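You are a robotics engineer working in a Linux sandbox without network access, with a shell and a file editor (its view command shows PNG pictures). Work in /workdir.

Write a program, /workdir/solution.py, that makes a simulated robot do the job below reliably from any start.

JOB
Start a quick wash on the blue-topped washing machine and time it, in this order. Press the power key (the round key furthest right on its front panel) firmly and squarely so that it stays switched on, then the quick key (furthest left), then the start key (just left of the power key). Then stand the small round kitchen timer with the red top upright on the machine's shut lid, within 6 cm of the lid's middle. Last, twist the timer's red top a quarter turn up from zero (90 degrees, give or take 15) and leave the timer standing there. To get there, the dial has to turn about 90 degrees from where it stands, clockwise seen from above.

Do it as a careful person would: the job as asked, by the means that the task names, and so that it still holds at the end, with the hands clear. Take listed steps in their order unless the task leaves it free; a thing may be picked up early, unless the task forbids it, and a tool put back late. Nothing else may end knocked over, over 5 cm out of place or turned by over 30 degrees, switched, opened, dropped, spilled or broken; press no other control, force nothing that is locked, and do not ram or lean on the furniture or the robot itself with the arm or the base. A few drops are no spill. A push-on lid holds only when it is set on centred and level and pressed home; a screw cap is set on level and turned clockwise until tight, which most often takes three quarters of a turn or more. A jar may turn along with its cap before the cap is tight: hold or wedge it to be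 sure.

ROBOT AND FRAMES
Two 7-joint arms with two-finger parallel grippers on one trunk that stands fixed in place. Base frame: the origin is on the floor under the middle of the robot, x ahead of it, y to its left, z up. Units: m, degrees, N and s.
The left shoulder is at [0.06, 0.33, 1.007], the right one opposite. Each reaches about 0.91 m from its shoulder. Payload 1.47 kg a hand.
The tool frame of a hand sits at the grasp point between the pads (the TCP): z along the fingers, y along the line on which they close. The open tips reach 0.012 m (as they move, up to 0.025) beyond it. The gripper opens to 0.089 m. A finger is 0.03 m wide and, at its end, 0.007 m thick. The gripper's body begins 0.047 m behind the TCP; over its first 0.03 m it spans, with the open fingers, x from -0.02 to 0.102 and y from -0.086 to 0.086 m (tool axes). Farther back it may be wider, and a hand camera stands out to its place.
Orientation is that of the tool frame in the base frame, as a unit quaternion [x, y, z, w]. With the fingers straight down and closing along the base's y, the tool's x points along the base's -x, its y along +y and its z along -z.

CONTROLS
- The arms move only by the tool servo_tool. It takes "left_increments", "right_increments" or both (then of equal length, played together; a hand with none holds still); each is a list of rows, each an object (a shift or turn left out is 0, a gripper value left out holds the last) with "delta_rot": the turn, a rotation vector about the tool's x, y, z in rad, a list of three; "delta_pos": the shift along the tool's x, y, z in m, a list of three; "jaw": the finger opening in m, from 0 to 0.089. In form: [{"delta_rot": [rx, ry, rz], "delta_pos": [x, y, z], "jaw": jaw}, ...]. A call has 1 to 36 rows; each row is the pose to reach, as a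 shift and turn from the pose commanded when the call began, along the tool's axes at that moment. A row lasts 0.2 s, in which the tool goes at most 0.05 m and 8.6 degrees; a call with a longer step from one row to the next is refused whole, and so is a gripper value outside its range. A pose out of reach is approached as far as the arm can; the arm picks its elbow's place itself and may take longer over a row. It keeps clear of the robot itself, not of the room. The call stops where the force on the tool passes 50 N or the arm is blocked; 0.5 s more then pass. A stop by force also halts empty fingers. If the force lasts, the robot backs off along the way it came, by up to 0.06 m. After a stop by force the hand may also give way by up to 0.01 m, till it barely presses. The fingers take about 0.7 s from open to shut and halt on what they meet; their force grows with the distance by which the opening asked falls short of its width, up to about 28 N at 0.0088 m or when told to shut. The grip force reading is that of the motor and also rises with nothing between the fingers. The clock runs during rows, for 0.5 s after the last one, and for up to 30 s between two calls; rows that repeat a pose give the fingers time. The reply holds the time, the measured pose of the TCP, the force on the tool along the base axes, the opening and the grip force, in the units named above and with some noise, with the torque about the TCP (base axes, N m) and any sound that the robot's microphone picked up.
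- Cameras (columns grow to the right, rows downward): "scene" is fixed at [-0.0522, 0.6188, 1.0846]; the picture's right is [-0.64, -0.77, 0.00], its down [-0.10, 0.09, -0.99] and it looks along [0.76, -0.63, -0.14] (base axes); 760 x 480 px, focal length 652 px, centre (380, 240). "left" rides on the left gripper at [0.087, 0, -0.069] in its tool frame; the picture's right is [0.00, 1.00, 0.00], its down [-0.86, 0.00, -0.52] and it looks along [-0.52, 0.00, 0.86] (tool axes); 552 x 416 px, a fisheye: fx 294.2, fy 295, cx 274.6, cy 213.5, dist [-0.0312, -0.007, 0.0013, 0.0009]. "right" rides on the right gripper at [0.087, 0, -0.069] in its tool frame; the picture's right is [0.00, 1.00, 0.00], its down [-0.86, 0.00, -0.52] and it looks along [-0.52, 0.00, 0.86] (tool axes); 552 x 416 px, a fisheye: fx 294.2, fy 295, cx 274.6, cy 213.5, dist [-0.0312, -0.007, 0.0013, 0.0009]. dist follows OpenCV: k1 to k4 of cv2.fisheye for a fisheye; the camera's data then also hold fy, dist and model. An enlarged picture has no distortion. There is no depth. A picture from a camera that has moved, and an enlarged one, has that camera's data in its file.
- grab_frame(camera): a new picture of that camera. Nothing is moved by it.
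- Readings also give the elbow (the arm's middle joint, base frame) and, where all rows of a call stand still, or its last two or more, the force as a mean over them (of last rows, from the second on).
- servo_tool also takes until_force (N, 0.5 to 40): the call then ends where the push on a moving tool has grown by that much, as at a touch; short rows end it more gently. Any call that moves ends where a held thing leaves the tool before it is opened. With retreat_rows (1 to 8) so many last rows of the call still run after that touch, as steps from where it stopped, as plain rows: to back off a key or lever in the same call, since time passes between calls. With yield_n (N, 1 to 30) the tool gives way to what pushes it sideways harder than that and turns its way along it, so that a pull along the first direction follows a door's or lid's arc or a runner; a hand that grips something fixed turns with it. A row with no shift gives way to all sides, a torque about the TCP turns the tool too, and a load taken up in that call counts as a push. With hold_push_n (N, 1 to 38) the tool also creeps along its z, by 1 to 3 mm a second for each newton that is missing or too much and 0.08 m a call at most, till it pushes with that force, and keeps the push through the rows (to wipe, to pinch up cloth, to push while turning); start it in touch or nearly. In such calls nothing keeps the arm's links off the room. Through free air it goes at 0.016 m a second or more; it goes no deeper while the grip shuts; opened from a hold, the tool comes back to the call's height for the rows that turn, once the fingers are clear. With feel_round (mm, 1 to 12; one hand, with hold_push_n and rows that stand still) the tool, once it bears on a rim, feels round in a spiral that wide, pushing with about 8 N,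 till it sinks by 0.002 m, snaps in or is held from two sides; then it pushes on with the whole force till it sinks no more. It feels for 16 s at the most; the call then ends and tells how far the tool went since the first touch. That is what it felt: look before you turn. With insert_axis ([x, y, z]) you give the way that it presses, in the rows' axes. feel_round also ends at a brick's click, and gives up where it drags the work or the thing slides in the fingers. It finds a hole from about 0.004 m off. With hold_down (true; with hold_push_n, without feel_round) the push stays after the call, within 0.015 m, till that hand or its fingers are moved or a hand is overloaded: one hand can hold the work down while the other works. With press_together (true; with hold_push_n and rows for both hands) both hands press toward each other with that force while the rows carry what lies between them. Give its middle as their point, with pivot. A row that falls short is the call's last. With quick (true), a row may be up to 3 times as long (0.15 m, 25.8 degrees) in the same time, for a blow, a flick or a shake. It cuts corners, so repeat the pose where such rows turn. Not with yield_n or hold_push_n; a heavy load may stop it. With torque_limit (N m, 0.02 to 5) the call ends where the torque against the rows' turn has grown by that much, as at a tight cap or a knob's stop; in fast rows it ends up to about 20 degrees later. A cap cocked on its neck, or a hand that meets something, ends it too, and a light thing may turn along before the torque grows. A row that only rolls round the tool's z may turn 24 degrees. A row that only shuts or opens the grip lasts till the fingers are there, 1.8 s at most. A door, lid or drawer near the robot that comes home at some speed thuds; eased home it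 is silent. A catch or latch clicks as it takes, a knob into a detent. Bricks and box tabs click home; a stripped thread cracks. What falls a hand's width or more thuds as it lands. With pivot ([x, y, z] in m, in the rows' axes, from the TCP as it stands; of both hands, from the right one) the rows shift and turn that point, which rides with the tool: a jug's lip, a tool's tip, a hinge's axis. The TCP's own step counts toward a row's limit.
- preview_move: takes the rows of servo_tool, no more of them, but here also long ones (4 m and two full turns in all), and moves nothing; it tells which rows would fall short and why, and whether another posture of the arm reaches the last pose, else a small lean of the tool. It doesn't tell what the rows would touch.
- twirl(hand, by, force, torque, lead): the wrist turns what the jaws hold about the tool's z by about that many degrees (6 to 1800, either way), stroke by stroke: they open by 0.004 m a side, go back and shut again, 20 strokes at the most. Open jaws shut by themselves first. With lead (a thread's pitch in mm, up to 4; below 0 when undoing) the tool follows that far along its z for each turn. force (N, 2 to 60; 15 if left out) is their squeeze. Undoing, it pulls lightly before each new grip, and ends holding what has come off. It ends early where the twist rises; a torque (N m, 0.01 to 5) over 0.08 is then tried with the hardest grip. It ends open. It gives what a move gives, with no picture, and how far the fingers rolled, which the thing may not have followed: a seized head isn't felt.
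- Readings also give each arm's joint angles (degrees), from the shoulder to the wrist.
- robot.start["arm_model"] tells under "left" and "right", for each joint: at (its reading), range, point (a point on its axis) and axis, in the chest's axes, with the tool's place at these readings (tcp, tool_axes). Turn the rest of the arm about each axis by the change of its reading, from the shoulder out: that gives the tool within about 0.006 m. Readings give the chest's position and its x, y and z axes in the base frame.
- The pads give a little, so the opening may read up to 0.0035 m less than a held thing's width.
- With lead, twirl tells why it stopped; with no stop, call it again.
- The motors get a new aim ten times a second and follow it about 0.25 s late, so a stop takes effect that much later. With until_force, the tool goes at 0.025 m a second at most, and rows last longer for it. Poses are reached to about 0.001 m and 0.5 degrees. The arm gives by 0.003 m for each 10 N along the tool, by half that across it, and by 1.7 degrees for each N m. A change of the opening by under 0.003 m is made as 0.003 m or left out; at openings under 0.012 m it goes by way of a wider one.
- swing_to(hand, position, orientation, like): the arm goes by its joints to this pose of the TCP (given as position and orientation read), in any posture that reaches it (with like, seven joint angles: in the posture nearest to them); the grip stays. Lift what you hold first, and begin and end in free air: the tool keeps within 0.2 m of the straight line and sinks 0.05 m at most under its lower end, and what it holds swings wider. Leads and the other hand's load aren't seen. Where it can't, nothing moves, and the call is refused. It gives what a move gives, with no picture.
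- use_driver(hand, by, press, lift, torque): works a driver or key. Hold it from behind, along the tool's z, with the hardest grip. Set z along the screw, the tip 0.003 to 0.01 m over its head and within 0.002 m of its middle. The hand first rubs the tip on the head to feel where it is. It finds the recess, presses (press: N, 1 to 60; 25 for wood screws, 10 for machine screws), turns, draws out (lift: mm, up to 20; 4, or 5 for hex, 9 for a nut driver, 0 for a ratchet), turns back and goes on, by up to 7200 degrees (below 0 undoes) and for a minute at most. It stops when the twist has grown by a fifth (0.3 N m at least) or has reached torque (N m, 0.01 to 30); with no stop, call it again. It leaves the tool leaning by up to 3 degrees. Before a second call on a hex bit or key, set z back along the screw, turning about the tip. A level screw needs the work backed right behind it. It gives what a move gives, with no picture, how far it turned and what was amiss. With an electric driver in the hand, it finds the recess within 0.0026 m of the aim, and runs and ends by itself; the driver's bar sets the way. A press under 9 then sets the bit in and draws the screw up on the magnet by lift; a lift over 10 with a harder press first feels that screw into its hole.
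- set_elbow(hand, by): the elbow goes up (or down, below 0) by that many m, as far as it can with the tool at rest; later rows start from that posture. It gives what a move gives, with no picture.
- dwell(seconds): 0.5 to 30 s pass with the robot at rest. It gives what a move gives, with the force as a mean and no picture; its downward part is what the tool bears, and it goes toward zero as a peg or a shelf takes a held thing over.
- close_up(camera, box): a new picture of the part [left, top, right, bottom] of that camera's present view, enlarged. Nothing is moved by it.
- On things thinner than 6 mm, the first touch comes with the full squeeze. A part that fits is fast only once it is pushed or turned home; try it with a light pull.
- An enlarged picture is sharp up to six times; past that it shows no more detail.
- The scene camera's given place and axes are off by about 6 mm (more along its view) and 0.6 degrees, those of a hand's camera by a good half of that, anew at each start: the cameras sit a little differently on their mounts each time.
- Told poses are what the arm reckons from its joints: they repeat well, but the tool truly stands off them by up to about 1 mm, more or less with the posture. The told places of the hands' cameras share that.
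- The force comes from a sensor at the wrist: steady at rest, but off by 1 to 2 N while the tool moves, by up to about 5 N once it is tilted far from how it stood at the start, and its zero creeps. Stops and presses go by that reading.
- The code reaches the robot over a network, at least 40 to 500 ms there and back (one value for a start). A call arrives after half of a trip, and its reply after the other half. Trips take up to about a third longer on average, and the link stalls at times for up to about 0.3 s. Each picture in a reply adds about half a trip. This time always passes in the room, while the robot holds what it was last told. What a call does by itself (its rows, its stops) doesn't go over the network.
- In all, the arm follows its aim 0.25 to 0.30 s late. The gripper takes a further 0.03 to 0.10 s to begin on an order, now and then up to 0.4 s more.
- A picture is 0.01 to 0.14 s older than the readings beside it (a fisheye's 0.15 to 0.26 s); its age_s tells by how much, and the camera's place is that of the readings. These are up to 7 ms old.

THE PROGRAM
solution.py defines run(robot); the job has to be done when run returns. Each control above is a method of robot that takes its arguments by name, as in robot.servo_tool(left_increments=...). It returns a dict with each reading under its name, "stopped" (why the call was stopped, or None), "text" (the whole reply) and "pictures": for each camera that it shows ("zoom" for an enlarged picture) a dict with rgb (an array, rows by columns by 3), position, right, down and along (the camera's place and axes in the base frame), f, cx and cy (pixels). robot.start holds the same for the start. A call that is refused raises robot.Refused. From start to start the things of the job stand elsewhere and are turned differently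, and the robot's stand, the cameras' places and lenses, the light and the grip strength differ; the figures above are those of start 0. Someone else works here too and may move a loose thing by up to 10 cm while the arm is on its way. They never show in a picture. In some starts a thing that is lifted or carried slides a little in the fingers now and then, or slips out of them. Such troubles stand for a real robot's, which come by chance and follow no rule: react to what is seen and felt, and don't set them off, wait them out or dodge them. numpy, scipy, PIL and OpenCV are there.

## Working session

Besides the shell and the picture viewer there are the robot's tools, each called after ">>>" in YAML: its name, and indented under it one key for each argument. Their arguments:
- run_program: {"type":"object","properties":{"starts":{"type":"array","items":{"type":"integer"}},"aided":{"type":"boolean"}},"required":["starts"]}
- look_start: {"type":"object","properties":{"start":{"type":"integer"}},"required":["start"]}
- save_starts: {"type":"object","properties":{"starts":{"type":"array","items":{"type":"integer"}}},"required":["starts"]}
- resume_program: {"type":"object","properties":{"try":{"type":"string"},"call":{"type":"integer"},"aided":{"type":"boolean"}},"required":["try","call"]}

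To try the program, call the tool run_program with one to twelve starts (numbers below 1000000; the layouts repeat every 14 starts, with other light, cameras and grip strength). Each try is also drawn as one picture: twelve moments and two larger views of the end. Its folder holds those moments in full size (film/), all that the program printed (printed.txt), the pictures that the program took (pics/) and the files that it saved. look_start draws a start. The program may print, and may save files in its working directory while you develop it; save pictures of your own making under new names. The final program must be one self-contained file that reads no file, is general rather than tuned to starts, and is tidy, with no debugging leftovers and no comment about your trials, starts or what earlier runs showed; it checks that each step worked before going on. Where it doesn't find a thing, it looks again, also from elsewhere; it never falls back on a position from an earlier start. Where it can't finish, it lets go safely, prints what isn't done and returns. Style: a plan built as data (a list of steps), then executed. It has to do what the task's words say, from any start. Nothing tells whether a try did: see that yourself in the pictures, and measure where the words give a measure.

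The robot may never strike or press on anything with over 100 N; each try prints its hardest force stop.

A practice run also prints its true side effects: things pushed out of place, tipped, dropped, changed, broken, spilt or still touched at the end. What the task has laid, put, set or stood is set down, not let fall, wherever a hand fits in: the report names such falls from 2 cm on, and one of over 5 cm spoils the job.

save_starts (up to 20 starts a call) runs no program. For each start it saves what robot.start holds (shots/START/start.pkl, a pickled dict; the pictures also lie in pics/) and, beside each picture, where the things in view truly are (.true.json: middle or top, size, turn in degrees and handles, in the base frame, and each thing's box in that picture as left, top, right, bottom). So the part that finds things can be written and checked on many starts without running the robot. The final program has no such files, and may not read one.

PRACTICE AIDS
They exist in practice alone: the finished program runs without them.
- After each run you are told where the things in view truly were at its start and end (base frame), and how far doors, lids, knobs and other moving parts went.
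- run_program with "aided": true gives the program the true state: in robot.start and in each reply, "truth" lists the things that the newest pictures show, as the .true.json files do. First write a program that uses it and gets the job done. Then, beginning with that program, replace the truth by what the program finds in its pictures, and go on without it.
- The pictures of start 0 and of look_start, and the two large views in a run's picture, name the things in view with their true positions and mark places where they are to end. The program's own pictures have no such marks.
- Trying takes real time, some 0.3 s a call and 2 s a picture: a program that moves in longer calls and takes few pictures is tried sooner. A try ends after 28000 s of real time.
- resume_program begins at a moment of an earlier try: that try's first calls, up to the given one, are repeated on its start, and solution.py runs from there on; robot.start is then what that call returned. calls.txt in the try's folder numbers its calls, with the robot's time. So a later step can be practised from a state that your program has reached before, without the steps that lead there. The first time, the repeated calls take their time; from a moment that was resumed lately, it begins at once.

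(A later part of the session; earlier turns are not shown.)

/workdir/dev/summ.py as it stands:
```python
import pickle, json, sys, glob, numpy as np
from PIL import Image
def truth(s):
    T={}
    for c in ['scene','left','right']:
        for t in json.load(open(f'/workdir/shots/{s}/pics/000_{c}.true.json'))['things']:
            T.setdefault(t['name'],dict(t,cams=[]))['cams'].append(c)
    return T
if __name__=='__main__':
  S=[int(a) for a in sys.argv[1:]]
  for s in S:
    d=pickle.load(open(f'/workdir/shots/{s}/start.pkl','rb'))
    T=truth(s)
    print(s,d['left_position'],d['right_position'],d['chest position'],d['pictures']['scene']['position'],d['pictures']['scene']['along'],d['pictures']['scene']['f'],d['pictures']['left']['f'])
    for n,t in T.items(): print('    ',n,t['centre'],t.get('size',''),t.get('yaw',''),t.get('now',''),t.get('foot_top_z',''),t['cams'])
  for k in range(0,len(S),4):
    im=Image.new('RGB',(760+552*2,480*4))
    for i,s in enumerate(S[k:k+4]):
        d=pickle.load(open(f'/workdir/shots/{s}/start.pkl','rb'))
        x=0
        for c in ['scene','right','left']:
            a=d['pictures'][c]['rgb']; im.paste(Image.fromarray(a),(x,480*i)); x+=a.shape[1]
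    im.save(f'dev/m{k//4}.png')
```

View /workdir/dev/a.png

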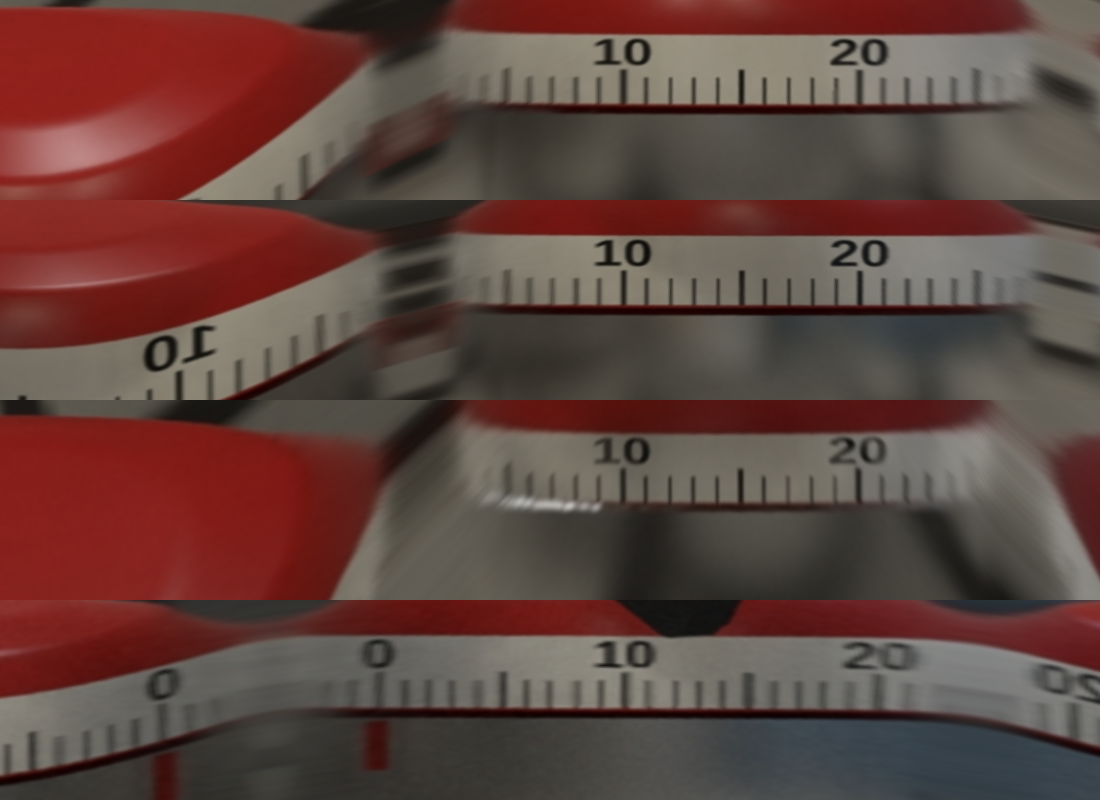

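```bash
cd /workdir; ls -la . dev runs; cat dev/p1.py
```

```text
.:
total 36
drwxr-xr-x  7 agent agent 4096 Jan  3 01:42 .
drwxr-xr-x 22 root  root  4096 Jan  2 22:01 ..
drwxr-xr-x  2 agent agent 4096 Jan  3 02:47 dev
drwxr-xr-x  2 agent agent 4096 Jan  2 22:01 pics
drwxr-xr-x  9 agent agent 4096 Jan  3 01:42 runs
drwxr-xr-x 16 agent agent 4096 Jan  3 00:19 shots
-rw-r--r--  1 agent agent 4426 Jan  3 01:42 solution.py
drwxr-xr-x  3 agent agent 4096 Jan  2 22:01 start0

dev:
total 16364
drwxr-xr-x 2 agent agent    4096 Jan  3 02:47 .
drwxr-xr-x 7 agent agent    4096 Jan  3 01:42 ..
-rw-r--r-- 1 agent agent  692755 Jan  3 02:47 a.png
-rw-r--r-- 1 agent agent    2975 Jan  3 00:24 geo.py
-rw-r--r-- 1 agent agent    2772 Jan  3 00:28 lib0.py
-rw-r--r-- 1 agent agent 4547658 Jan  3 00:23 m0.png
-rw-r--r-- 1 agent agent 4543358 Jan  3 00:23 m1.png
-rw-r--r-- 1 agent agent 4554525 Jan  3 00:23 m2.png
-rw-r--r-- 1 agent agent 2348504 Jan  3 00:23 m3.png
-rw-r--r-- 1 agent agent    1883 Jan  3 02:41 meas.py
-rw-r--r-- 1 agent agent     381 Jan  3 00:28 mont.py
-rw-r--r-- 1 agent agent   18154 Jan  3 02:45 p1.py
-rw-r--r-- 1 agent agent    1136 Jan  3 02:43 summ.py
-rw-r--r-- 1 agent agent     582 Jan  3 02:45 t1.py
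-rw-r--r-- 1 agent agent    1578 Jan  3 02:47 t2.py

runs:
total 36
drwxr-xr-x 9 agent agent 4096 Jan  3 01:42 .
drwxr-xr-x 7 agent agent 4096 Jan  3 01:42 ..
drwxr-xr-x 4 agent agent 4096 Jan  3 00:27 002_start0
drwxr-xr-x 4 agent agent 4096 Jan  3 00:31 003_start0
drwxr-xr-x 4 agent agent 4096 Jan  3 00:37 004_start0
drwxr-xr-x 4 agent agent 4096 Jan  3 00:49 005_start0
drwxr-xr-x 4 agent agent 4096 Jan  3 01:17 006_start0
drwxr-xr-x 4 agent agent 4096 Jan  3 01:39 007_start0
drwxr-xr-x 4 agent agent 4096 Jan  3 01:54 008_start0
"""Start a quick wash, stand the kitchen timer on the washer's lid and wind it a quarter turn.

Lengths are in metres and angles in degrees. Places on the washer are given in its own
frame (u, v, z): u from its middle toward the back, v to the left, z up from the floor.
"""
from collections import namedtuple
from itertools import product

import cv2
import numpy as np
from scipy.optimize import least_squares
from scipy.spatial.transform import Rotation

# The washer's shape.
PANEL_Z, KEY_Z, LID_Z = 0.863, 0.867, 0.880
TOP_HALF, LID_HALF = 0.265, 0.22
KEYS = {"power": (-0.206, -0.150), "start": (-0.206, -0.065), "quick": (-0.206, 0.150)}
KEY_RADIUS = 0.011
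DISPLAY = [(-0.2195, 0.011), (-0.1970, 0.011), (-0.1970, 0.069), (-0.2195, 0.069)]
WINDOW = [(-0.151, -0.138), (-0.072, -0.199), (0.003, -0.199), (0.017, -0.185),
          (0.017, 0.185), (0.003, 0.199), (-0.072, 0.199), (-0.151, 0.138)]
LABEL = [(0.086, -0.070), (0.158, -0.070), (0.158, 0.070), (0.086, 0.070)]
DOT, DOT_RADIUS = (0.167, 0.170), 0.024
LID_MIDDLE = (0.005, 0.0)

# The timer's shape, with heights over its foot.
TIMER_RADIUS, TIMER_HEIGHT = 0.031, 0.062
RED_PROFILE = [(0.0310, 0.0490), (0.0292, 0.0560), (0.0200, 0.0620)]  # (radius, height)
POINTER_BAND, NUMERAL_BAND = (0.0245, 0.0305), (0.0425, 0.0475)
NUMERAL_PITCH = 60.0
RUN_BACK = 0.1  # degrees a second, once wound

# The hand's shape: (y, z) along the outside of an open finger, and the corners of its body.
FINGER_OUTLINE = [(0.049, 0.015), (0.049, -0.004), (0.056, -0.007), (0.057, -0.016),
                  (0.058, -0.025), (0.063, -0.032), (0.071, -0.039), (0.080, -0.046)]
HAND_POINTS = np.array(
    [(x, side * y, z) for x in (-0.015, 0, 0.015) for side in (-1, 1) for y, z in FINGER_OUTLINE]
    + list(product((-0.02, 0.04, 0.102), (-0.086, -0.043, 0, 0.043, 0.086), (-0.047, -0.077))))
CAMERA_AT = np.array([0.087, 0.0, -0.069])
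SHUT_TIP = 0.024
SHUT, WIDE = 0.0, 0.085

# How the job is done.
KEY_FORCES = (12, 22, 34)
CARRY_GRIP, DIAL_GRIP = 0.042, 0.0635  # heights of the TCP over the timer's foot
CARRY_CLEARANCE = 0.016
STAND_OFF = 0.08
PLACE_TOLERANCE = 0.025
HOLD_DOWN = 23
DIAL_TARGET, DIAL_TOLERANCE = 93.0, 6.0
TRAVEL_Z = 1.01

UP = np.array([0.0, 0.0, 1.0])


class Failure(Exception):
    """A step could not be done."""


# ---------------------------------------------------------------- geometry

def wrap(angle, period=360.0):
    return (angle + period / 2) % period - period / 2


def direction(angle):
    """Level unit vectors at these bearings."""
    a = np.radians(angle)
    return np.stack([np.cos(a), np.sin(a), np.zeros_like(a)], -1)


def bearing(vector):
    return float(np.degrees(np.arctan2(vector[1], vector[0])))


def level_distance(a, b):
    return float(np.hypot(a[0] - b[0], a[1] - b[1]))


class Washer(namedtuple("Washer", "x y yaw")):
    """The washer's frame."""

    def world(self, u, v, z):
        u, v, z = (np.asarray(a, float)[..., None] for a in (u, v, z))
        return [self.x, self.y, 0] + u * direction(self.yaw) + v * direction(self.yaw + 90) + z * UP

    def local(self, points):
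        offset = np.asarray(points) - [self.x, self.y, 0]
        return offset @ direction(self.yaw), offset @ direction(self.yaw + 90)


class Pose(namedtuple("Pose", "position heading lean")):
    """A hand pose: the fingers point down, leaning toward `heading`, the camera on that side."""

    @property
    def rotation(self):
        return Rotation.from_euler("ZY", [self.heading + 180, 180 + self.lean], degrees=True)

    def moved(self, shift):
        return self._replace(position=self.position + shift)

    def backed(self, distance):
        return self.moved(self.rotation.apply([0, 0, -distance]))

    def blend(self, other, share):
        return Pose(*(a + (b - a) * share for a, b in zip(self, other)))


# ---------------------------------------------------------------- cameras

def lens_factor(picture, theta):
    return 1 + sum(k * theta ** (2 * i + 2) for i, k in enumerate(picture["dist"]))


def project(picture, points):
    """The pixels at which points of the base frame appear."""
    offset = np.asarray(points) - picture["position"]
    x, y, z = (offset @ picture[axis] for axis in ("right", "down", "along"))
    if picture.get("model") == "fisheye":
        radius = np.maximum(np.hypot(x, y), 1e-9)
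        theta = np.minimum(np.arctan2(radius, z), 1.5)
        scale = theta * lens_factor(picture, theta) / radius
    else:
        scale = 1 / np.maximum(z, 1e-4)
    return np.stack([picture["cx"] + picture["f"] * x * scale,
                     picture["cy"] + picture.get("fy", picture["f"]) * y * scale], -1)


def sight_line(picture, pixel):
    """The unit direction in which a pixel looks."""
    x = (pixel[0] - picture["cx"]) / picture["f"]
    y = (pixel[1] - picture["cy"]) / picture.get("fy", picture["f"])
    z = 1.0
    if picture.get("model") == "fisheye":
        theta = radius = max(np.hypot(x, y), 1e-9)
        for _ in range(8):
            theta = radius / lens_factor(picture, theta)
        z = radius / np.tan(theta)
    line = x * picture["right"] + y * picture["down"] + z * picture["along"]
    return line / np.linalg.norm(line)


def sample(picture, image, points):
    """Values of a per-pixel image at a 2-D array of points; NaN outside the picture."""
    pixels = np.clip(project(picture, points), -9, 9999).astype(np.float32)
    return cv2.remap(image, pixels[..., 0], pixels[..., 1], cv2.INTER_LINEAR,
                     borderValue=(np.nan,) * 4)


def colours(picture, blur=0.7):
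    return cv2.GaussianBlur(picture["rgb"].astype(np.float32), (0, 0), blur)


def brightness(picture, blur=0.7):
    return np.log(colours(picture, blur).mean(2) + 8)


def redness(picture):
    r, g, b = cv2.split(colours(picture))
    return (r - np.maximum(g, b) - np.abs(g - b)) / (r + 20)


# ---------------------------------------------------------------- seeing the washer

def polygon_edge(corners, z, sign):
    """Rows (u, v, z, normal u, normal v) along a convex outline; normals point to the bright side."""
    corners = np.array(corners)
    rows = []
    for a, b in zip(corners, np.roll(corners, -1, 0)):
        length = np.linalg.norm(b - a)
        normal = np.array([b[1] - a[1], a[0] - b[0]]) / length
        normal *= sign * np.sign(normal @ (a - corners.mean(0)))
        count = max(2, int(length / 0.012))
        rows += [(*(a + (b - a) * (i + 0.5) / count), z, *normal) for i in range(count)]
    return np.array(rows)


def circle_edge(centre, radius, z, sign, count=12):
    out = direction(np.arange(count) * 360 / count)[:, :2]
    return np.column_stack([centre + radius * out, np.full(count, z), sign * out])


WASHER_EDGES = np.vstack(
    [polygon_edge(WINDOW, LID_Z, 1), polygon_edge(LABEL, LID_Z, -1),
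     polygon_edge(DISPLAY, PANEL_Z, 1), circle_edge(DOT, DOT_RADIUS, LID_Z, -1)]
    + [circle_edge(key, KEY_RADIUS, KEY_Z - 0.002, 1) for key in KEYS.values()])


def edge_scores(views, washers, edges, gap):
    """How well the edges show, from -1 to 1, for each of these washer frames."""
    u, v, z, du, dv = edges.T
    total, count = np.zeros(len(washers)), np.zeros(len(washers))
    for width in (gap, gap / 2.5):
        sides = [np.array([w.world(u + s * du, v + s * dv, z) for w in washers])
                 for s in (width, -width)]
        for picture, image in views:
            step = sample(picture, image, sides[0]) - sample(picture, image, sides[1])
            total += np.nansum(np.tanh(step / 0.4), 1)
            count += np.isfinite(step).sum(1)
    return total / np.maximum(count, len(edges))


def fit_washer(pictures, washer, steps, edges=WASHER_EDGES, turns=(-1, 0, 1)):
    """Move a washer frame until its edges lie on those in the pictures: (frame, score)."""
    views = [(picture, brightness(picture)) for picture in pictures]
    for step in steps:
        for _ in range(4):
            trials = [Washer(washer.x + i * step, washer.y + j * step, washer.yaw + k * step * 250)
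                      for i, j, k in product((0, -1, 1), (0, -1, 1), sorted(turns, key=abs))]
            scores = edge_scores(views, trials, edges, max(2 * step, 0.003))
            washer = trials[scores.argmax()]
            if scores.argmax() == 0:
                break
    return washer, float(edge_scores(views, [washer], edges, 0.006)[0])


def washer_templates(yaw, cell):
    """The washer from above as zero-mean patterns of blueness and of brightness."""
    span = np.arange(-40, 41) * cell
    u, v = Washer(0, 0, yaw).local(np.stack(np.meshgrid(span, span, [0], indexing="ij"), -1)[:, :, 0])

    def inside(corners):
        edge = polygon_edge(corners, 0, 1)
        return ((u[..., None] - edge[:, 0]) * edge[:, 3]
                + (v[..., None] - edge[:, 1]) * edge[:, 4] <= 0).all(-1)

    size = np.maximum(abs(u), abs(v))
    top, window, label = size < TOP_HALF, inside(WINDOW), inside(LABEL)
    blue = top & ~window & ~label
    plain = (size < TOP_HALF + 0.05) & ~blue
    light = top & ~window
    return [(a / a.sum() - b / b.sum()).astype(np.float32) for a, b in ((blue, plain), (light, window))]


def search_washer(pictures, cell=0.01):
    """Search the space round the robot for the washer's blue top: (frame, score)."""
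    xs, ys = np.arange(-0.5, 1.6, cell), np.arange(-1.5, 1.5, cell)
    plane = np.stack(np.meshgrid(xs, ys, [LID_Z], indexing="ij"), -1)[:, :, 0]
    maps = np.zeros((2, len(xs), len(ys)), np.float32)
    for picture in pictures:
        r, g, b = cv2.split(colours(picture, 1.5))
        blue = (2 * g + b - 3 * r) / (r + g + b + 60)
        for total, image, scale in zip(maps, (blue, brightness(picture, 1.5)), (0.12, 0.8)):
            total += np.nan_to_num(sample(picture, np.tanh((image - np.median(image)) / scale), plane))
    peaks = []
    for yaw in range(-180, 180, 6):
        templates = washer_templates(yaw, cell)
        match = sum(cv2.matchTemplate(m, t, cv2.TM_CCORR) for m, t in zip(maps, templates))
        i, j = np.unravel_index(match.argmax(), match.shape)
        half = len(templates[0]) // 2
        peaks.append((match[i, j], Washer(xs[i + half], ys[j + half], yaw)))
    fits = [fit_washer(pictures, washer, (0.012, 0.006, 0.003, 0.0015))
            for _, washer in sorted(peaks, reverse=True)[:4]]
    return max(fits, key=lambda fit: fit[1])


def locate_key(picture, washer, name):
    """The top of a key, refined on its own outline where that shows well."""
    edges = circle_edge(KEYS[name], KEY_RADIUS, KEY_Z - 0.002, 1, count=32)
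    fitted, score = fit_washer([picture], washer, (0.001, 0.0005), edges, turns=(0,))
    return (fitted if score > 0.35 else washer).world(*KEYS[name], KEY_Z)


def display_glow(picture, washer):
    """How brightly the display's text glows, 0 to 1, on a half-millimetre grid over it."""
    (near, right), _, (far, left), _ = DISPLAY
    u, v = np.meshgrid(np.arange(far + 0.008, near - 0.008, -0.0005),
                       np.arange(left + 0.008, right - 0.008, -0.0005), indexing="ij")
    green = np.nan_to_num(sample(picture, colours(picture)[..., 1].copy(), washer.world(u, v, PANEL_Z)))
    dark = (green < 0.45 * np.percentile(green, 70)).astype(np.uint8)
    shape = (int((far - near) / 0.0005), int((left - right) / 0.0005))
    frame = np.ones(shape, np.float32)
    frame[4:-4, 4:-4] = 0.2
    match = cv2.matchTemplate(dark.astype(np.float32), frame / frame.sum(), cv2.TM_CCORR)
    if match.max() < 0.4:
        return None
    i, j = np.unravel_index(match.argmax(), match.shape)
    return green[i + 3:i + shape[0] - 3, j + 3:j + shape[1] - 3] / 255


def is_lit(glow):
    return (glow > np.percentile(glow, 10) + 0.25).mean() > 0.05


def likeness(glow, other):
    """Correlation of two display readings: about 1 where they show the same text."""
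    padded = cv2.copyMakeBorder(glow, 4, 4, 4, 4, cv2.BORDER_REPLICATE)
    padded, other = (cv2.resize(cv2.GaussianBlur(a, (0, 0), 1), None, fx=2, fy=2) for a in (padded, other))
    return float(cv2.matchTemplate(padded, other, cv2.TM_CCOEFF_NORMED).max())


# ---------------------------------------------------------------- seeing the timer

RED_POINTS = np.vstack([radius * direction(np.arange(0, 360, 6.0)) + height * UP
                        for radius, height in RED_PROFILE])
RED_MIDDLE = 0.054
CALIPERS = direction(np.arange(0, 360, 10.0))[:, :2].T

Sighting = namedtuple("Sighting", "foot misfit picture extent")


def red_outlines(picture):
    """Each red patch of a picture as (its middle, its extent in the CALIPERS directions)."""
    red = redness(picture)
    mask = cv2.morphologyEx((red > 0.27).astype(np.uint8), cv2.MORPH_OPEN, np.ones((3, 3)))
    for contour in cv2.findContours(mask, cv2.RETR_EXTERNAL, cv2.CHAIN_APPROX_NONE)[0]:
        area = cv2.contourArea(contour)
        if area < 25 or area < 0.75 * cv2.contourArea(cv2.convexHull(contour)):
            continue
        left, top, width, height = cv2.boundingRect(contour)
        if np.percentile(red[top:top + height, left:left + width], 80) > 0.42:
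            yield (left + (width - 1) / 2, top + (height - 1) / 2), (contour[:, 0] @ CALIPERS).max(0) + 0.3


def outline_error(foot, picture, extent):
    """By how much (m) a red patch is larger than the top of a timer standing at `foot`."""
    expected = (project(picture, foot + RED_POINTS) @ CALIPERS).max(0)
    return (extent - expected) * np.linalg.norm(foot + RED_MIDDLE * UP - picture["position"]) / picture["f"]


def fit_timer(foot, views, foot_z=None):
    """The timer's foot from (picture, extent) views, at a known height or a free one: (foot, misfit)."""
    def place(p):
        return p if foot_z is None else np.append(p, foot_z)

    def errors(p):
        return np.concatenate([outline_error(place(p), *view) for view in views])

    guess = foot if foot_z is None else foot[:2]
    guess = least_squares(errors, guess, loss="soft_l1", f_scale=0.001, x_scale=0.01).x
    fit = least_squares(errors, guess, loss="cauchy", f_scale=0.0006, x_scale=0.01)
    return place(fit.x), float(np.percentile(abs(fit.fun), 75))


def timer_sightings(picture, washer):
    """Red patches that look like the timer's top on or beside the washer, the best first."""
    found = []
    for middle, extent in red_outlines(picture):
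        line = sight_line(picture, middle)
        if line[2] > -0.05:
            continue
        for foot_z in (LID_Z, None):
            height = (foot_z or PANEL_Z) + RED_MIDDLE
            foot = picture["position"] + line * (height - picture["position"][2]) / line[2] - RED_MIDDLE * UP
            size = np.abs(washer.local(foot)).max()
            if size > (LID_HALF + 0.03 if foot_z else 0.75):
                continue
            foot, misfit = fit_timer(foot, [(picture, extent)], foot_z)
            size = np.abs(washer.local(foot)).max()
            if foot_z and size > LID_HALF + 0.005 or not foot_z and size < LID_HALF:
                continue
            reach = np.linalg.norm(foot - picture["position"])
            if abs(foot[2] - PANEL_Z) < 0.03 + 0.07 * reach and misfit < 0.001 + 0.004 * reach:
                found.append(Sighting(foot, misfit, picture, extent))
                break
    return sorted(found, key=lambda sighting: sighting.misfit)


def find_rims(picture, foot, cell=0.002):
    """Round rims (bowls, dishes) beside the timer, as (centre, radius), taken as level with its top."""
    span = np.arange(-130, 131) * cell
    plane = foot + np.stack(np.meshgrid(span, span, [TIMER_HEIGHT], indexing="ij"), -1)[:, :, 0]
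    image = sample(picture, brightness(picture), plane)
    slope = np.nan_to_num(cv2.Sobel(image, cv2.CV_32F, 0, 1) + 1j * cv2.Sobel(image, cv2.CV_32F, 1, 0))
    field = slope ** 2 / (abs(slope) ** 2 + 0.25 ** 2)
    cells = np.arange(-50, 51) * cell
    offset = cells[:, None] + 1j * cells
    best, radii = np.zeros(image.shape), np.zeros(image.shape)
    for radius in np.arange(0.05, 0.092, 0.003):
        ring = abs(abs(offset) - radius) < 0.002
        kernel = np.exp(2j * np.angle(offset)) * ring / ring.sum()
        score = sum(cv2.filter2D(part(field).astype(np.float32), -1, part(kernel).astype(np.float32),
                                 borderType=cv2.BORDER_CONSTANT) for part in (np.real, np.imag))
        radii[score > best] = radius
        best = np.maximum(best, score)
    best[np.linalg.norm((plane - foot)[..., :2], axis=-1) < radii + TIMER_RADIUS - 0.015] = 0
    peaks = (best > 0.3) & (best == cv2.dilate(best, np.ones((41, 41))))
    return list(zip(plane[peaks], radii[peaks]))


def unroll(sighting, image, band):
    """An image's values round the timer's wall, a column for each degree; NaN where it is turned away."""
    out = direction(np.arange(360.0))
    wall = sighting.foot + TIMER_RADIUS * out + np.linspace(*band, 12)[:, None, None] * UP
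    values = sample(sighting.picture, image, wall)
    to_camera = sighting.picture["position"] - wall[0]
    values[:, (to_camera * out).sum(1) < 0.16 * np.linalg.norm(to_camera, axis=1)] = np.nan
    return values


def pointer_bearing(sighting):
    """The bearing of the red pointer on the timer's body, or None if it doesn't show."""
    red = np.median(unroll(sighting, redness(sighting.picture), POINTER_BAND), 0)
    stripe = (np.roll(red, 1) + red + np.roll(red, -1)) / 3 - np.maximum(np.roll(red, 6), np.roll(red, -6))
    stripe = np.nan_to_num(stripe)
    return float(stripe.argmax()) if stripe.max() > 0.15 else None


def numeral_bearing(sighting):
    """The bearing of the dial's numerals, modulo their pitch, or None if they don't show."""
    wall = unroll(sighting, brightness(sighting.picture), NUMERAL_BAND)
    seen = np.isfinite(wall).all(0)
    wall = np.tile(np.where(seen, wall, 0).astype(np.float32), 3)
    ink = cv2.morphologyEx(wall, cv2.MORPH_BLACKHAT, np.ones((1, 9)))[:, 360:720].mean(0)
    ink = np.clip(ink - np.median(ink[seen]), 0, 0.3) * seen if seen.any() else ink * 0
    wave = (ink * np.exp(2j * np.pi * np.arange(360) / NUMERAL_PITCH)).sum()
    if abs(wave) < max(0.5, 0.5 * ink.sum()):
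        return None
    return float(np.angle(wave) / (2 * np.pi) * NUMERAL_PITCH)
```

```bash
cd /workdir; cat dev/lib0.py; echo ------; cat solution.py; echo ------; cat dev/geo.py; echo -----; cat dev/t2.py; echo ----; cat dev/t1.py
```

```text
import numpy as np, cv2, pickle
from scipy.spatial.transform import Rotation as Rot
def tool(heading,tilt=0,flip=False):
    R=Rot.from_euler('z',heading,degrees=True)*Rot.from_euler('y',180-tilt,degrees=True)
    return R*Rot.from_euler('z',180,degrees=True) if flip else R
class X:
    def __init__(s,robot): s.r=robot; s.last=dict(robot.start); s.n=0; s.truth={}; s.up(robot.start)
    def up(s,r):
        s.last.update(r)
        for t in r.get('truth') or []: s.truth[t['name']]=t
        return r
    def pose(s,h): return np.array(s.last[h+'_position']),Rot.from_quat(s.last[h+'_orientation'])
    def rows(s,h,p,R,step=.04,astep=7,jaw=None,via=None):
        p0,R0=s.pose(h); R=R0 if R is None else R
        d=R0.inv().apply(np.array(p)-p0); w=(R0.inv()*R).as_rotvec()
        if via is not None and np.linalg.norm(w)>2 and np.sign(w[2])!=via: w=w-2*np.pi*w/np.linalg.norm(w)
        n=int(max(1,np.ceil(np.linalg.norm(d)/step),np.ceil(np.degrees(np.linalg.norm(w))/astep)))
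        rows=[{'delta_pos':(d*k/n).tolist(),'delta_rot':(w*k/n).tolist()} for k in range(1,n+1)]
        if jaw is not None:
            for r in rows:r['jaw']=jaw
        return rows
    def go(s,h,p,R=None,step=.04,astep=7,jaw=None,via=None,**kw):
        rows=s.rows(h,p,R,step,astep,jaw,via)
        r=s.up(s.r.servo_tool(**{h+'_increments':rows},**kw)); s.show(h,r,p); return r
    def show(s,h,r,p=None):
        print('t',r['t'],h,'want',None if p is None else np.round(p,4),'at',r[h+'_position'],'F',r[h+'_contact_force'],'T',r[h+'_ft_torque'],'w',r[h+'_width'],r[h+'_finger_force'],'q',r[h+'_joint angles'],'stop',(r['stopped'] or '')[:90])
        extra=[l for l in r['text'].split('\n') if not l.startswith(('left','right','chest','t:','stopped in'))]
        if extra: print('   ',extra)
    def save(s,name,pic):
        cv2.imwrite(name+'.png',pic['rgb'][...,::-1]); pickle.dump(pic,open(name+'.pkl','wb'))
def project(pic,P):
    d=np.asarray(P)-pic['position']
    x=d@pic['right'];y=d@pic['down'];z=d@pic['along']
    if pic.get('model')=='fisheye':
        r=np.hypot(x,y);th=np.arctan2(r,z);k=pic['dist']
        td=th*(1+k[0]*th**2+k[1]*th**4+k[2]*th**6+k[3]*th**8)
        s=td/np.maximum(r,1e-9)
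        return np.stack([pic['cx']+pic['f']*x*s,pic['cy']+pic['fy']*y*s],-1)
    return np.stack([pic['cx']+pic['f']*x/z,pic['cy']+pic.get('fy',pic['f'])*y/z],-1)
def zoom(x,cam,P,rad,name):
    pic=x.up(x.r.grab_frame(camera=cam))['pictures'][cam]; x.save(name+'_full',pic)
    c=project(pic,P); h=pic['f']*rad/np.linalg.norm(P-pic['position']); H,W=pic['rgb'].shape[:2]
    box=[max(0,int(c[0]-h)),max(0,int(c[1]-h)),min(W,int(c[0]+h)),min(H,int(c[1]+h))]
    r=x.up(x.r.close_up(camera=cam,box=box)); x.save(name,r['pictures']['zoom']); return r['pictures']['zoom']
------
import numpy as np, cv2, pickle
from scipy.spatial.transform import Rotation as Rot
def tool(heading,tilt=0,flip=False):
    R=Rot.from_euler('z',heading,degrees=True)*Rot.from_euler('y',180-tilt,degrees=True)
    return R*Rot.from_euler('z',180,degrees=True) if flip else R
class X:
    def __init__(s,robot): s.r=robot; s.last=dict(robot.start); s.n=0; s.truth={}; s.up(robot.start)
    def up(s,r):
        s.last.update(r)
        for t in r.get('truth') or []: s.truth[t['name']]=t
        return r
    def pose(s,h): return np.array(s.last[h+'_position']),Rot.from_quat(s.last[h+'_orientation'])
    def rows(s,h,p,R,step=.04,astep=7,jaw=None,via=None):
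        p0,R0=s.pose(h); R=R0 if R is None else R
        d=R0.inv().apply(np.array(p)-p0); w=(R0.inv()*R).as_rotvec()
        if via is not None and np.linalg.norm(w)>2 and np.sign(w[2])!=via: w=w-2*np.pi*w/np.linalg.norm(w)
        n=int(max(1,np.ceil(np.linalg.norm(d)/step),np.ceil(np.degrees(np.linalg.norm(w))/astep)))
        rows=[{'delta_pos':(d*k/n).tolist(),'delta_rot':(w*k/n).tolist()} for k in range(1,n+1)]
        if jaw is not None:
            for r in rows:r['jaw']=jaw
        return rows
    def go(s,h,p,R=None,step=.04,astep=7,jaw=None,via=None,**kw):
        rows=s.rows(h,p,R,step,astep,jaw,via)
        r=s.up(s.r.servo_tool(**{h+'_increments':rows},**kw)); s.show(h,r,p); return r
    def show(s,h,r,p=None):
        print('t',r['t'],h[0],'at',r[h+'_position'],'F',r[h+'_contact_force'],'T',r[h+'_ft_torque'],'w',r[h+'_width'],r[h+'_finger_force'],'stop',(r['stopped'] or '')[:90])
        extra=[l for l in r['text'].split('\n') if not l.startswith(('left','right','chest','t:','stopped in'))]
        if extra: print('   ',extra)
    def save(s,name,pic):
        cv2.imwrite(name+'.png',pic['rgb'][...,::-1]); pickle.dump(pic,open(name+'.pkl','wb'))
def project(pic,P):
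    d=np.asarray(P)-pic['position']
    x=d@pic['right'];y=d@pic['down'];z=d@pic['along']
    if pic.get('model')=='fisheye':
        r=np.hypot(x,y);th=np.arctan2(r,z);k=pic['dist']
        td=th*(1+k[0]*th**2+k[1]*th**4+k[2]*th**6+k[3]*th**8)
        s=td/np.maximum(r,1e-9)
        return np.stack([pic['cx']+pic['f']*x*s,pic['cy']+pic['fy']*y*s],-1)
    return np.stack([pic['cx']+pic['f']*x/z,pic['cy']+pic.get('fy',pic['f'])*y/z],-1)
def zoom(x,cam,P,rad,name):
    pic=x.up(x.r.grab_frame(camera=cam))['pictures'][cam]; x.save(name+'_full',pic)
    c=project(pic,P); h=pic['f']*rad/np.linalg.norm(P-pic['position']); H,W=pic['rgb'].shape[:2]
    box=[max(0,int(c[0]-h)),max(0,int(c[1]-h)),min(W,int(c[0]+h)),min(H,int(c[1]+h))]
    r=x.up(x.r.close_up(camera=cam,box=box)); x.save(name,r['pictures']['zoom']); return r['pictures']['zoom']
def tr(x,cam):
    x.up(x.r.grab_frame(camera=cam)); t=x.truth['kitchen timer']; print('   TRUE',t['centre'],t['yaw'],t['tilt'],'dial',x.truth['dial']['now'])
def run(robot):
    x=X(robot); T=x.truth
    tr(x,'right')
    for push,mode,zz in ((6,'pos',.9415),(10,'hold',.9415),(16,'axis',.9415),(22,'axis',.9415),(16,'axis',.9455)):
        print('==',push,mode,zz); tilt=22
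        t=np.array(x.truth['kitchen timer']['centre']); t[2]=zz
        rows=x.rows('right',t+[0,0,.04],tool(55,tilt,True),jaw=.085); x.up(robot.servo_tool(right_increments=rows))
        x.up(robot.servo_tool(right_increments=x.rows('right',t,tool(55,tilt,True),step=.01)))
        x.show('right',x.up(robot.servo_tool(right_increments=[{'jaw':0}]))); tr(x,'right')
        ax=x.pose('right')[1].inv().apply([0,0,-1])
        kw={} if mode=='pos' else {'hold_push_n':push} if mode=='hold' else {'hold_push_n':push,'insert_axis':ax.tolist()}
        try:
            if mode=='pos': x.show('right',x.up(robot.servo_tool(right_increments=[{'delta_pos':(ax*push*.001).tolist()}]*2)))
            else: x.show('right',x.up(robot.servo_tool(right_increments=[{}]*8,**kw)))
            for part in range(2):
                rows=[{'delta_rot':(ax*np.radians(3*k)).tolist()} for k in range(1,11)]
                r=x.up(robot.servo_tool(right_increments=rows,**kw)); x.show('right',r); tr(x,'right')
        except robot.Refused as e: print('refused',e)
        x.show('right',x.up(robot.servo_tool(right_increments=[{'delta_pos':(-ax*x.last['right_contact_force'][2]*.0004).tolist()}])))
        x.up(robot.servo_tool(right_increments=[{'jaw':.085}]))
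        x.up(robot.servo_tool(right_increments=x.rows('right',t+[0,0,.04],None))); tr(x,'right')
------
import pickle, json, numpy as np, cv2, sys
sys.path.insert(0,'/workdir/dev')
from summ import truth
def load(s): return pickle.load(open(f'/workdir/shots/{s}/start.pkl','rb'))
def mframe(s):
    T=truth(s)
    p=np.array(T['washer power key']['centre']);q=np.array(T['washer quick key']['centre'])
    v=(q-p)/np.linalg.norm(q-p); u=np.array([v[1],-v[0],0])
    o=(p+q)/2+u*0.2063; o[2]=0
    return o,np.stack([u,v,[0,0,1]],1)
def project(pic,P):
    d=np.asarray(P)-pic['position']
    x=d@pic['right'];y=d@pic['down'];z=d@pic['along']
    if pic.get('model')=='fisheye':
        r=np.hypot(x,y);th=np.arctan2(r,z);k=pic['dist']
        td=th*(1+k[0]*th**2+k[1]*th**4+k[2]*th**6+k[3]*th**8)
        s=td/np.maximum(r,1e-9)
        return np.stack([pic['cx']+pic['f']*x*s,pic['cy']+pic['fy']*y*s],-1)
    return np.stack([pic['cx']+pic['f']*x/z,pic['cy']+pic.get('fy',pic['f'])*y/z],-1)
def ray(pic,uv):
    x=(uv[0]-pic['cx'])/pic['f'];y=(uv[1]-pic['cy'])/pic.get('fy',pic['f'])
    if pic.get('model')=='fisheye':
        td=np.hypot(x,y);th=td;k=pic['dist']
        for _ in range(10): th=td/(1+k[0]*th**2+k[1]*th**4+k[2]*th**6+k[3]*th**8)
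        d=np.array([x/td*np.sin(th),y/td*np.sin(th),np.cos(th)])
    else: d=np.array([x,y,1.])
    d=d[0]*pic['right']+d[1]*pic['down']+d[2]*pic['along']
    return d/np.linalg.norm(d)
def tri(obs):
    A=np.zeros((3,3));b=np.zeros(3)
    for s,c,uv in obs:
        pic=load(s)['pictures'][c];o,R=mframe(s)
        d=R.T@ray(pic,uv);p=R.T@(pic['position']-o)
        M=np.eye(3)-np.outer(d,d);A+=M;b+=M@p
    return np.linalg.solve(A,b)
def topview(pic,o,R,z,ur=(-.35,.35),vr=(-.35,.7),res=.001):
    U,V=np.meshgrid(np.arange(ur[1],ur[0],-res),np.arange(vr[1],vr[0],-res),indexing='ij')
    P=o+U[...,None]*R[:,0]+V[...,None]*R[:,1];P[...,2]=z
    m=project(pic,P).astype(np.float32)
    return cv2.remap(pic['rgb'],m[...,0],m[...,1],cv2.INTER_CUBIC)
if __name__=='__main__':
    for s in range(14):
        o,R=mframe(s);T=truth(s)
        print(s,'timer',(R.T@(np.array(T['dial']['centre'])-o)).round(3),'Lsh',(R.T@(np.array([.06,.33,0])-o)).round(3)[:2],'Rsh',(R.T@(np.array([.06,-.33,0])-o)).round(3)[:2],
          'reach timer L/R',[round(float(np.linalg.norm(np.array(T['dial']['centre'])[:2]-[.06,y])),3) for y in(.33,-.33)],'lid',[round(float(np.linalg.norm(o[:2]-[.06,y])),3) for y in(.33,-.33)])
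    print('shelf front right',tri([(4,'scene',(189,98)),(0,'scene',(146,47)),(8,'scene',(103,43))]))
    print('shelf back right',tri([(7,'scene',(520,1560-1440)),(10,'scene',(543,996-960)),(1,'scene',(230,565-480))]))
    print('ladle',tri([(4,'scene',(135,250)),(0,'scene',(45,260)),(9,'scene',(388,672-480))]))
    print('plug',tri([(3,'scene',(220,1505-1440)),(7,'scene',(548,1478-1440)),(1,'scene',(245,505-480))]))
    ims=[]
    for s,c in [(2,'right'),(7,'left')]:
        o,R=mframe(s); ims.append(topview(load(s)['pictures'][c],o,R,0.883 if s==2 else .853))
    cv2.imwrite('dev/a.png',np.vstack(ims)[...,::-1])
-----
import sys,pickle; sys.path.insert(0,'/workdir/dev')
import numpy as np, p1 as S, cv2
w=S.Washer(.727,-.075,7.46); t=np.array([.725,.269,.853])
L=lambda f: pickle.load(open('/workdir/runs/'+f+'.pkl','rb'))
pans=[]
for n in ['003_start0/t_a','003_start0/t_a_full','003_start0/t_b','003_start0/t_c','003_start0/t_c_full','003_start0/t_d','003_start0/t_d_full','003_start0/t_s','004_start0/p_a_full','004_start0/p_b_full','004_start0/p_c_full','002_start0/e_t0']:
    p=L(n); ss=S.timer_sightings(p,w)
    if not ss: print(n,'none',len(list(S.red_outlines(p)))); continue
    x=ss[0]; f,m=S.fit_timer(t,[(p,x.extent)],.853); y=x._replace(foot=f)
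    print(n[11:],len(ss),np.round((x.foot-t)*1000,1),round(x.misfit*1000,2),'fixed z',np.round((f-t)*1000,1)[:2],round(m*1000,2),'ptr',S.pointer_bearing(y),'num',S.numeral_bearing(y),[(np.round(c,3),round(r,3)) for c,r in S.find_rims(p,x.foot)] if 'full' in n or 'e_t0' in n else '')
    if n[-1] in 'absd':
        out=S.direction(np.arange(0,360,.25)); wall=f+.031*out+np.arange(.056,.016,-.0002)[:,None,None]*S.UP
        pans.append(np.nan_to_num(S.sample(p,S.colours(p),wall)))
cv2.imwrite('dev/a.png',np.vstack(pans)[:,:1100,::-1])
G=[S.display_glow(L('003_start0/d_'+n),w) for n in ['power','quick','start']]
G.append(S.display_glow(L('002_start0/e_key5'),w)); G.append(S.display_glow(L('002_start0/e_key0'),w))
print([None if g is None else S.is_lit(g) for g in G],S.likeness(G[0],G[1]),S.likeness(G[1],G[2]),S.likeness(G[0],G[3]))
for n in S.KEYS: print(n,S.locate_key(L('002_start0/e_key5'),w,n)-w.world(*S.KEYS[n],S.KEY_Z))
----
import sys,time; sys.path.insert(0,'/workdir/dev')
import geo, numpy as np, p1 as S
for s in map(int,sys.argv[1:]):
    d=geo.load(s); o,R=geo.mframe(s); T=geo.truth(s); P=d['pictures']; t0=time.time()
    w,sc=S.search_washer(list(P.values()))
    out=f"{s} err {np.round([w.x-o[0],w.y-o[1]],4)} {w.yaw-S.bearing(R[:,0]):.2f} sc {sc:.2f} {time.time()-t0:.1f}s"
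    t=np.array(T['kitchen timer']['centre'])-[0,0,.017]
    for c,p in P.items(): out+=f" |{c[0]} "+' '.join(f"{np.round((x.foot-t)*1000).astype(int)}/{x.misfit*1000:.1f}" for x in S.timer_sightings(p,w))
    print(out)
```

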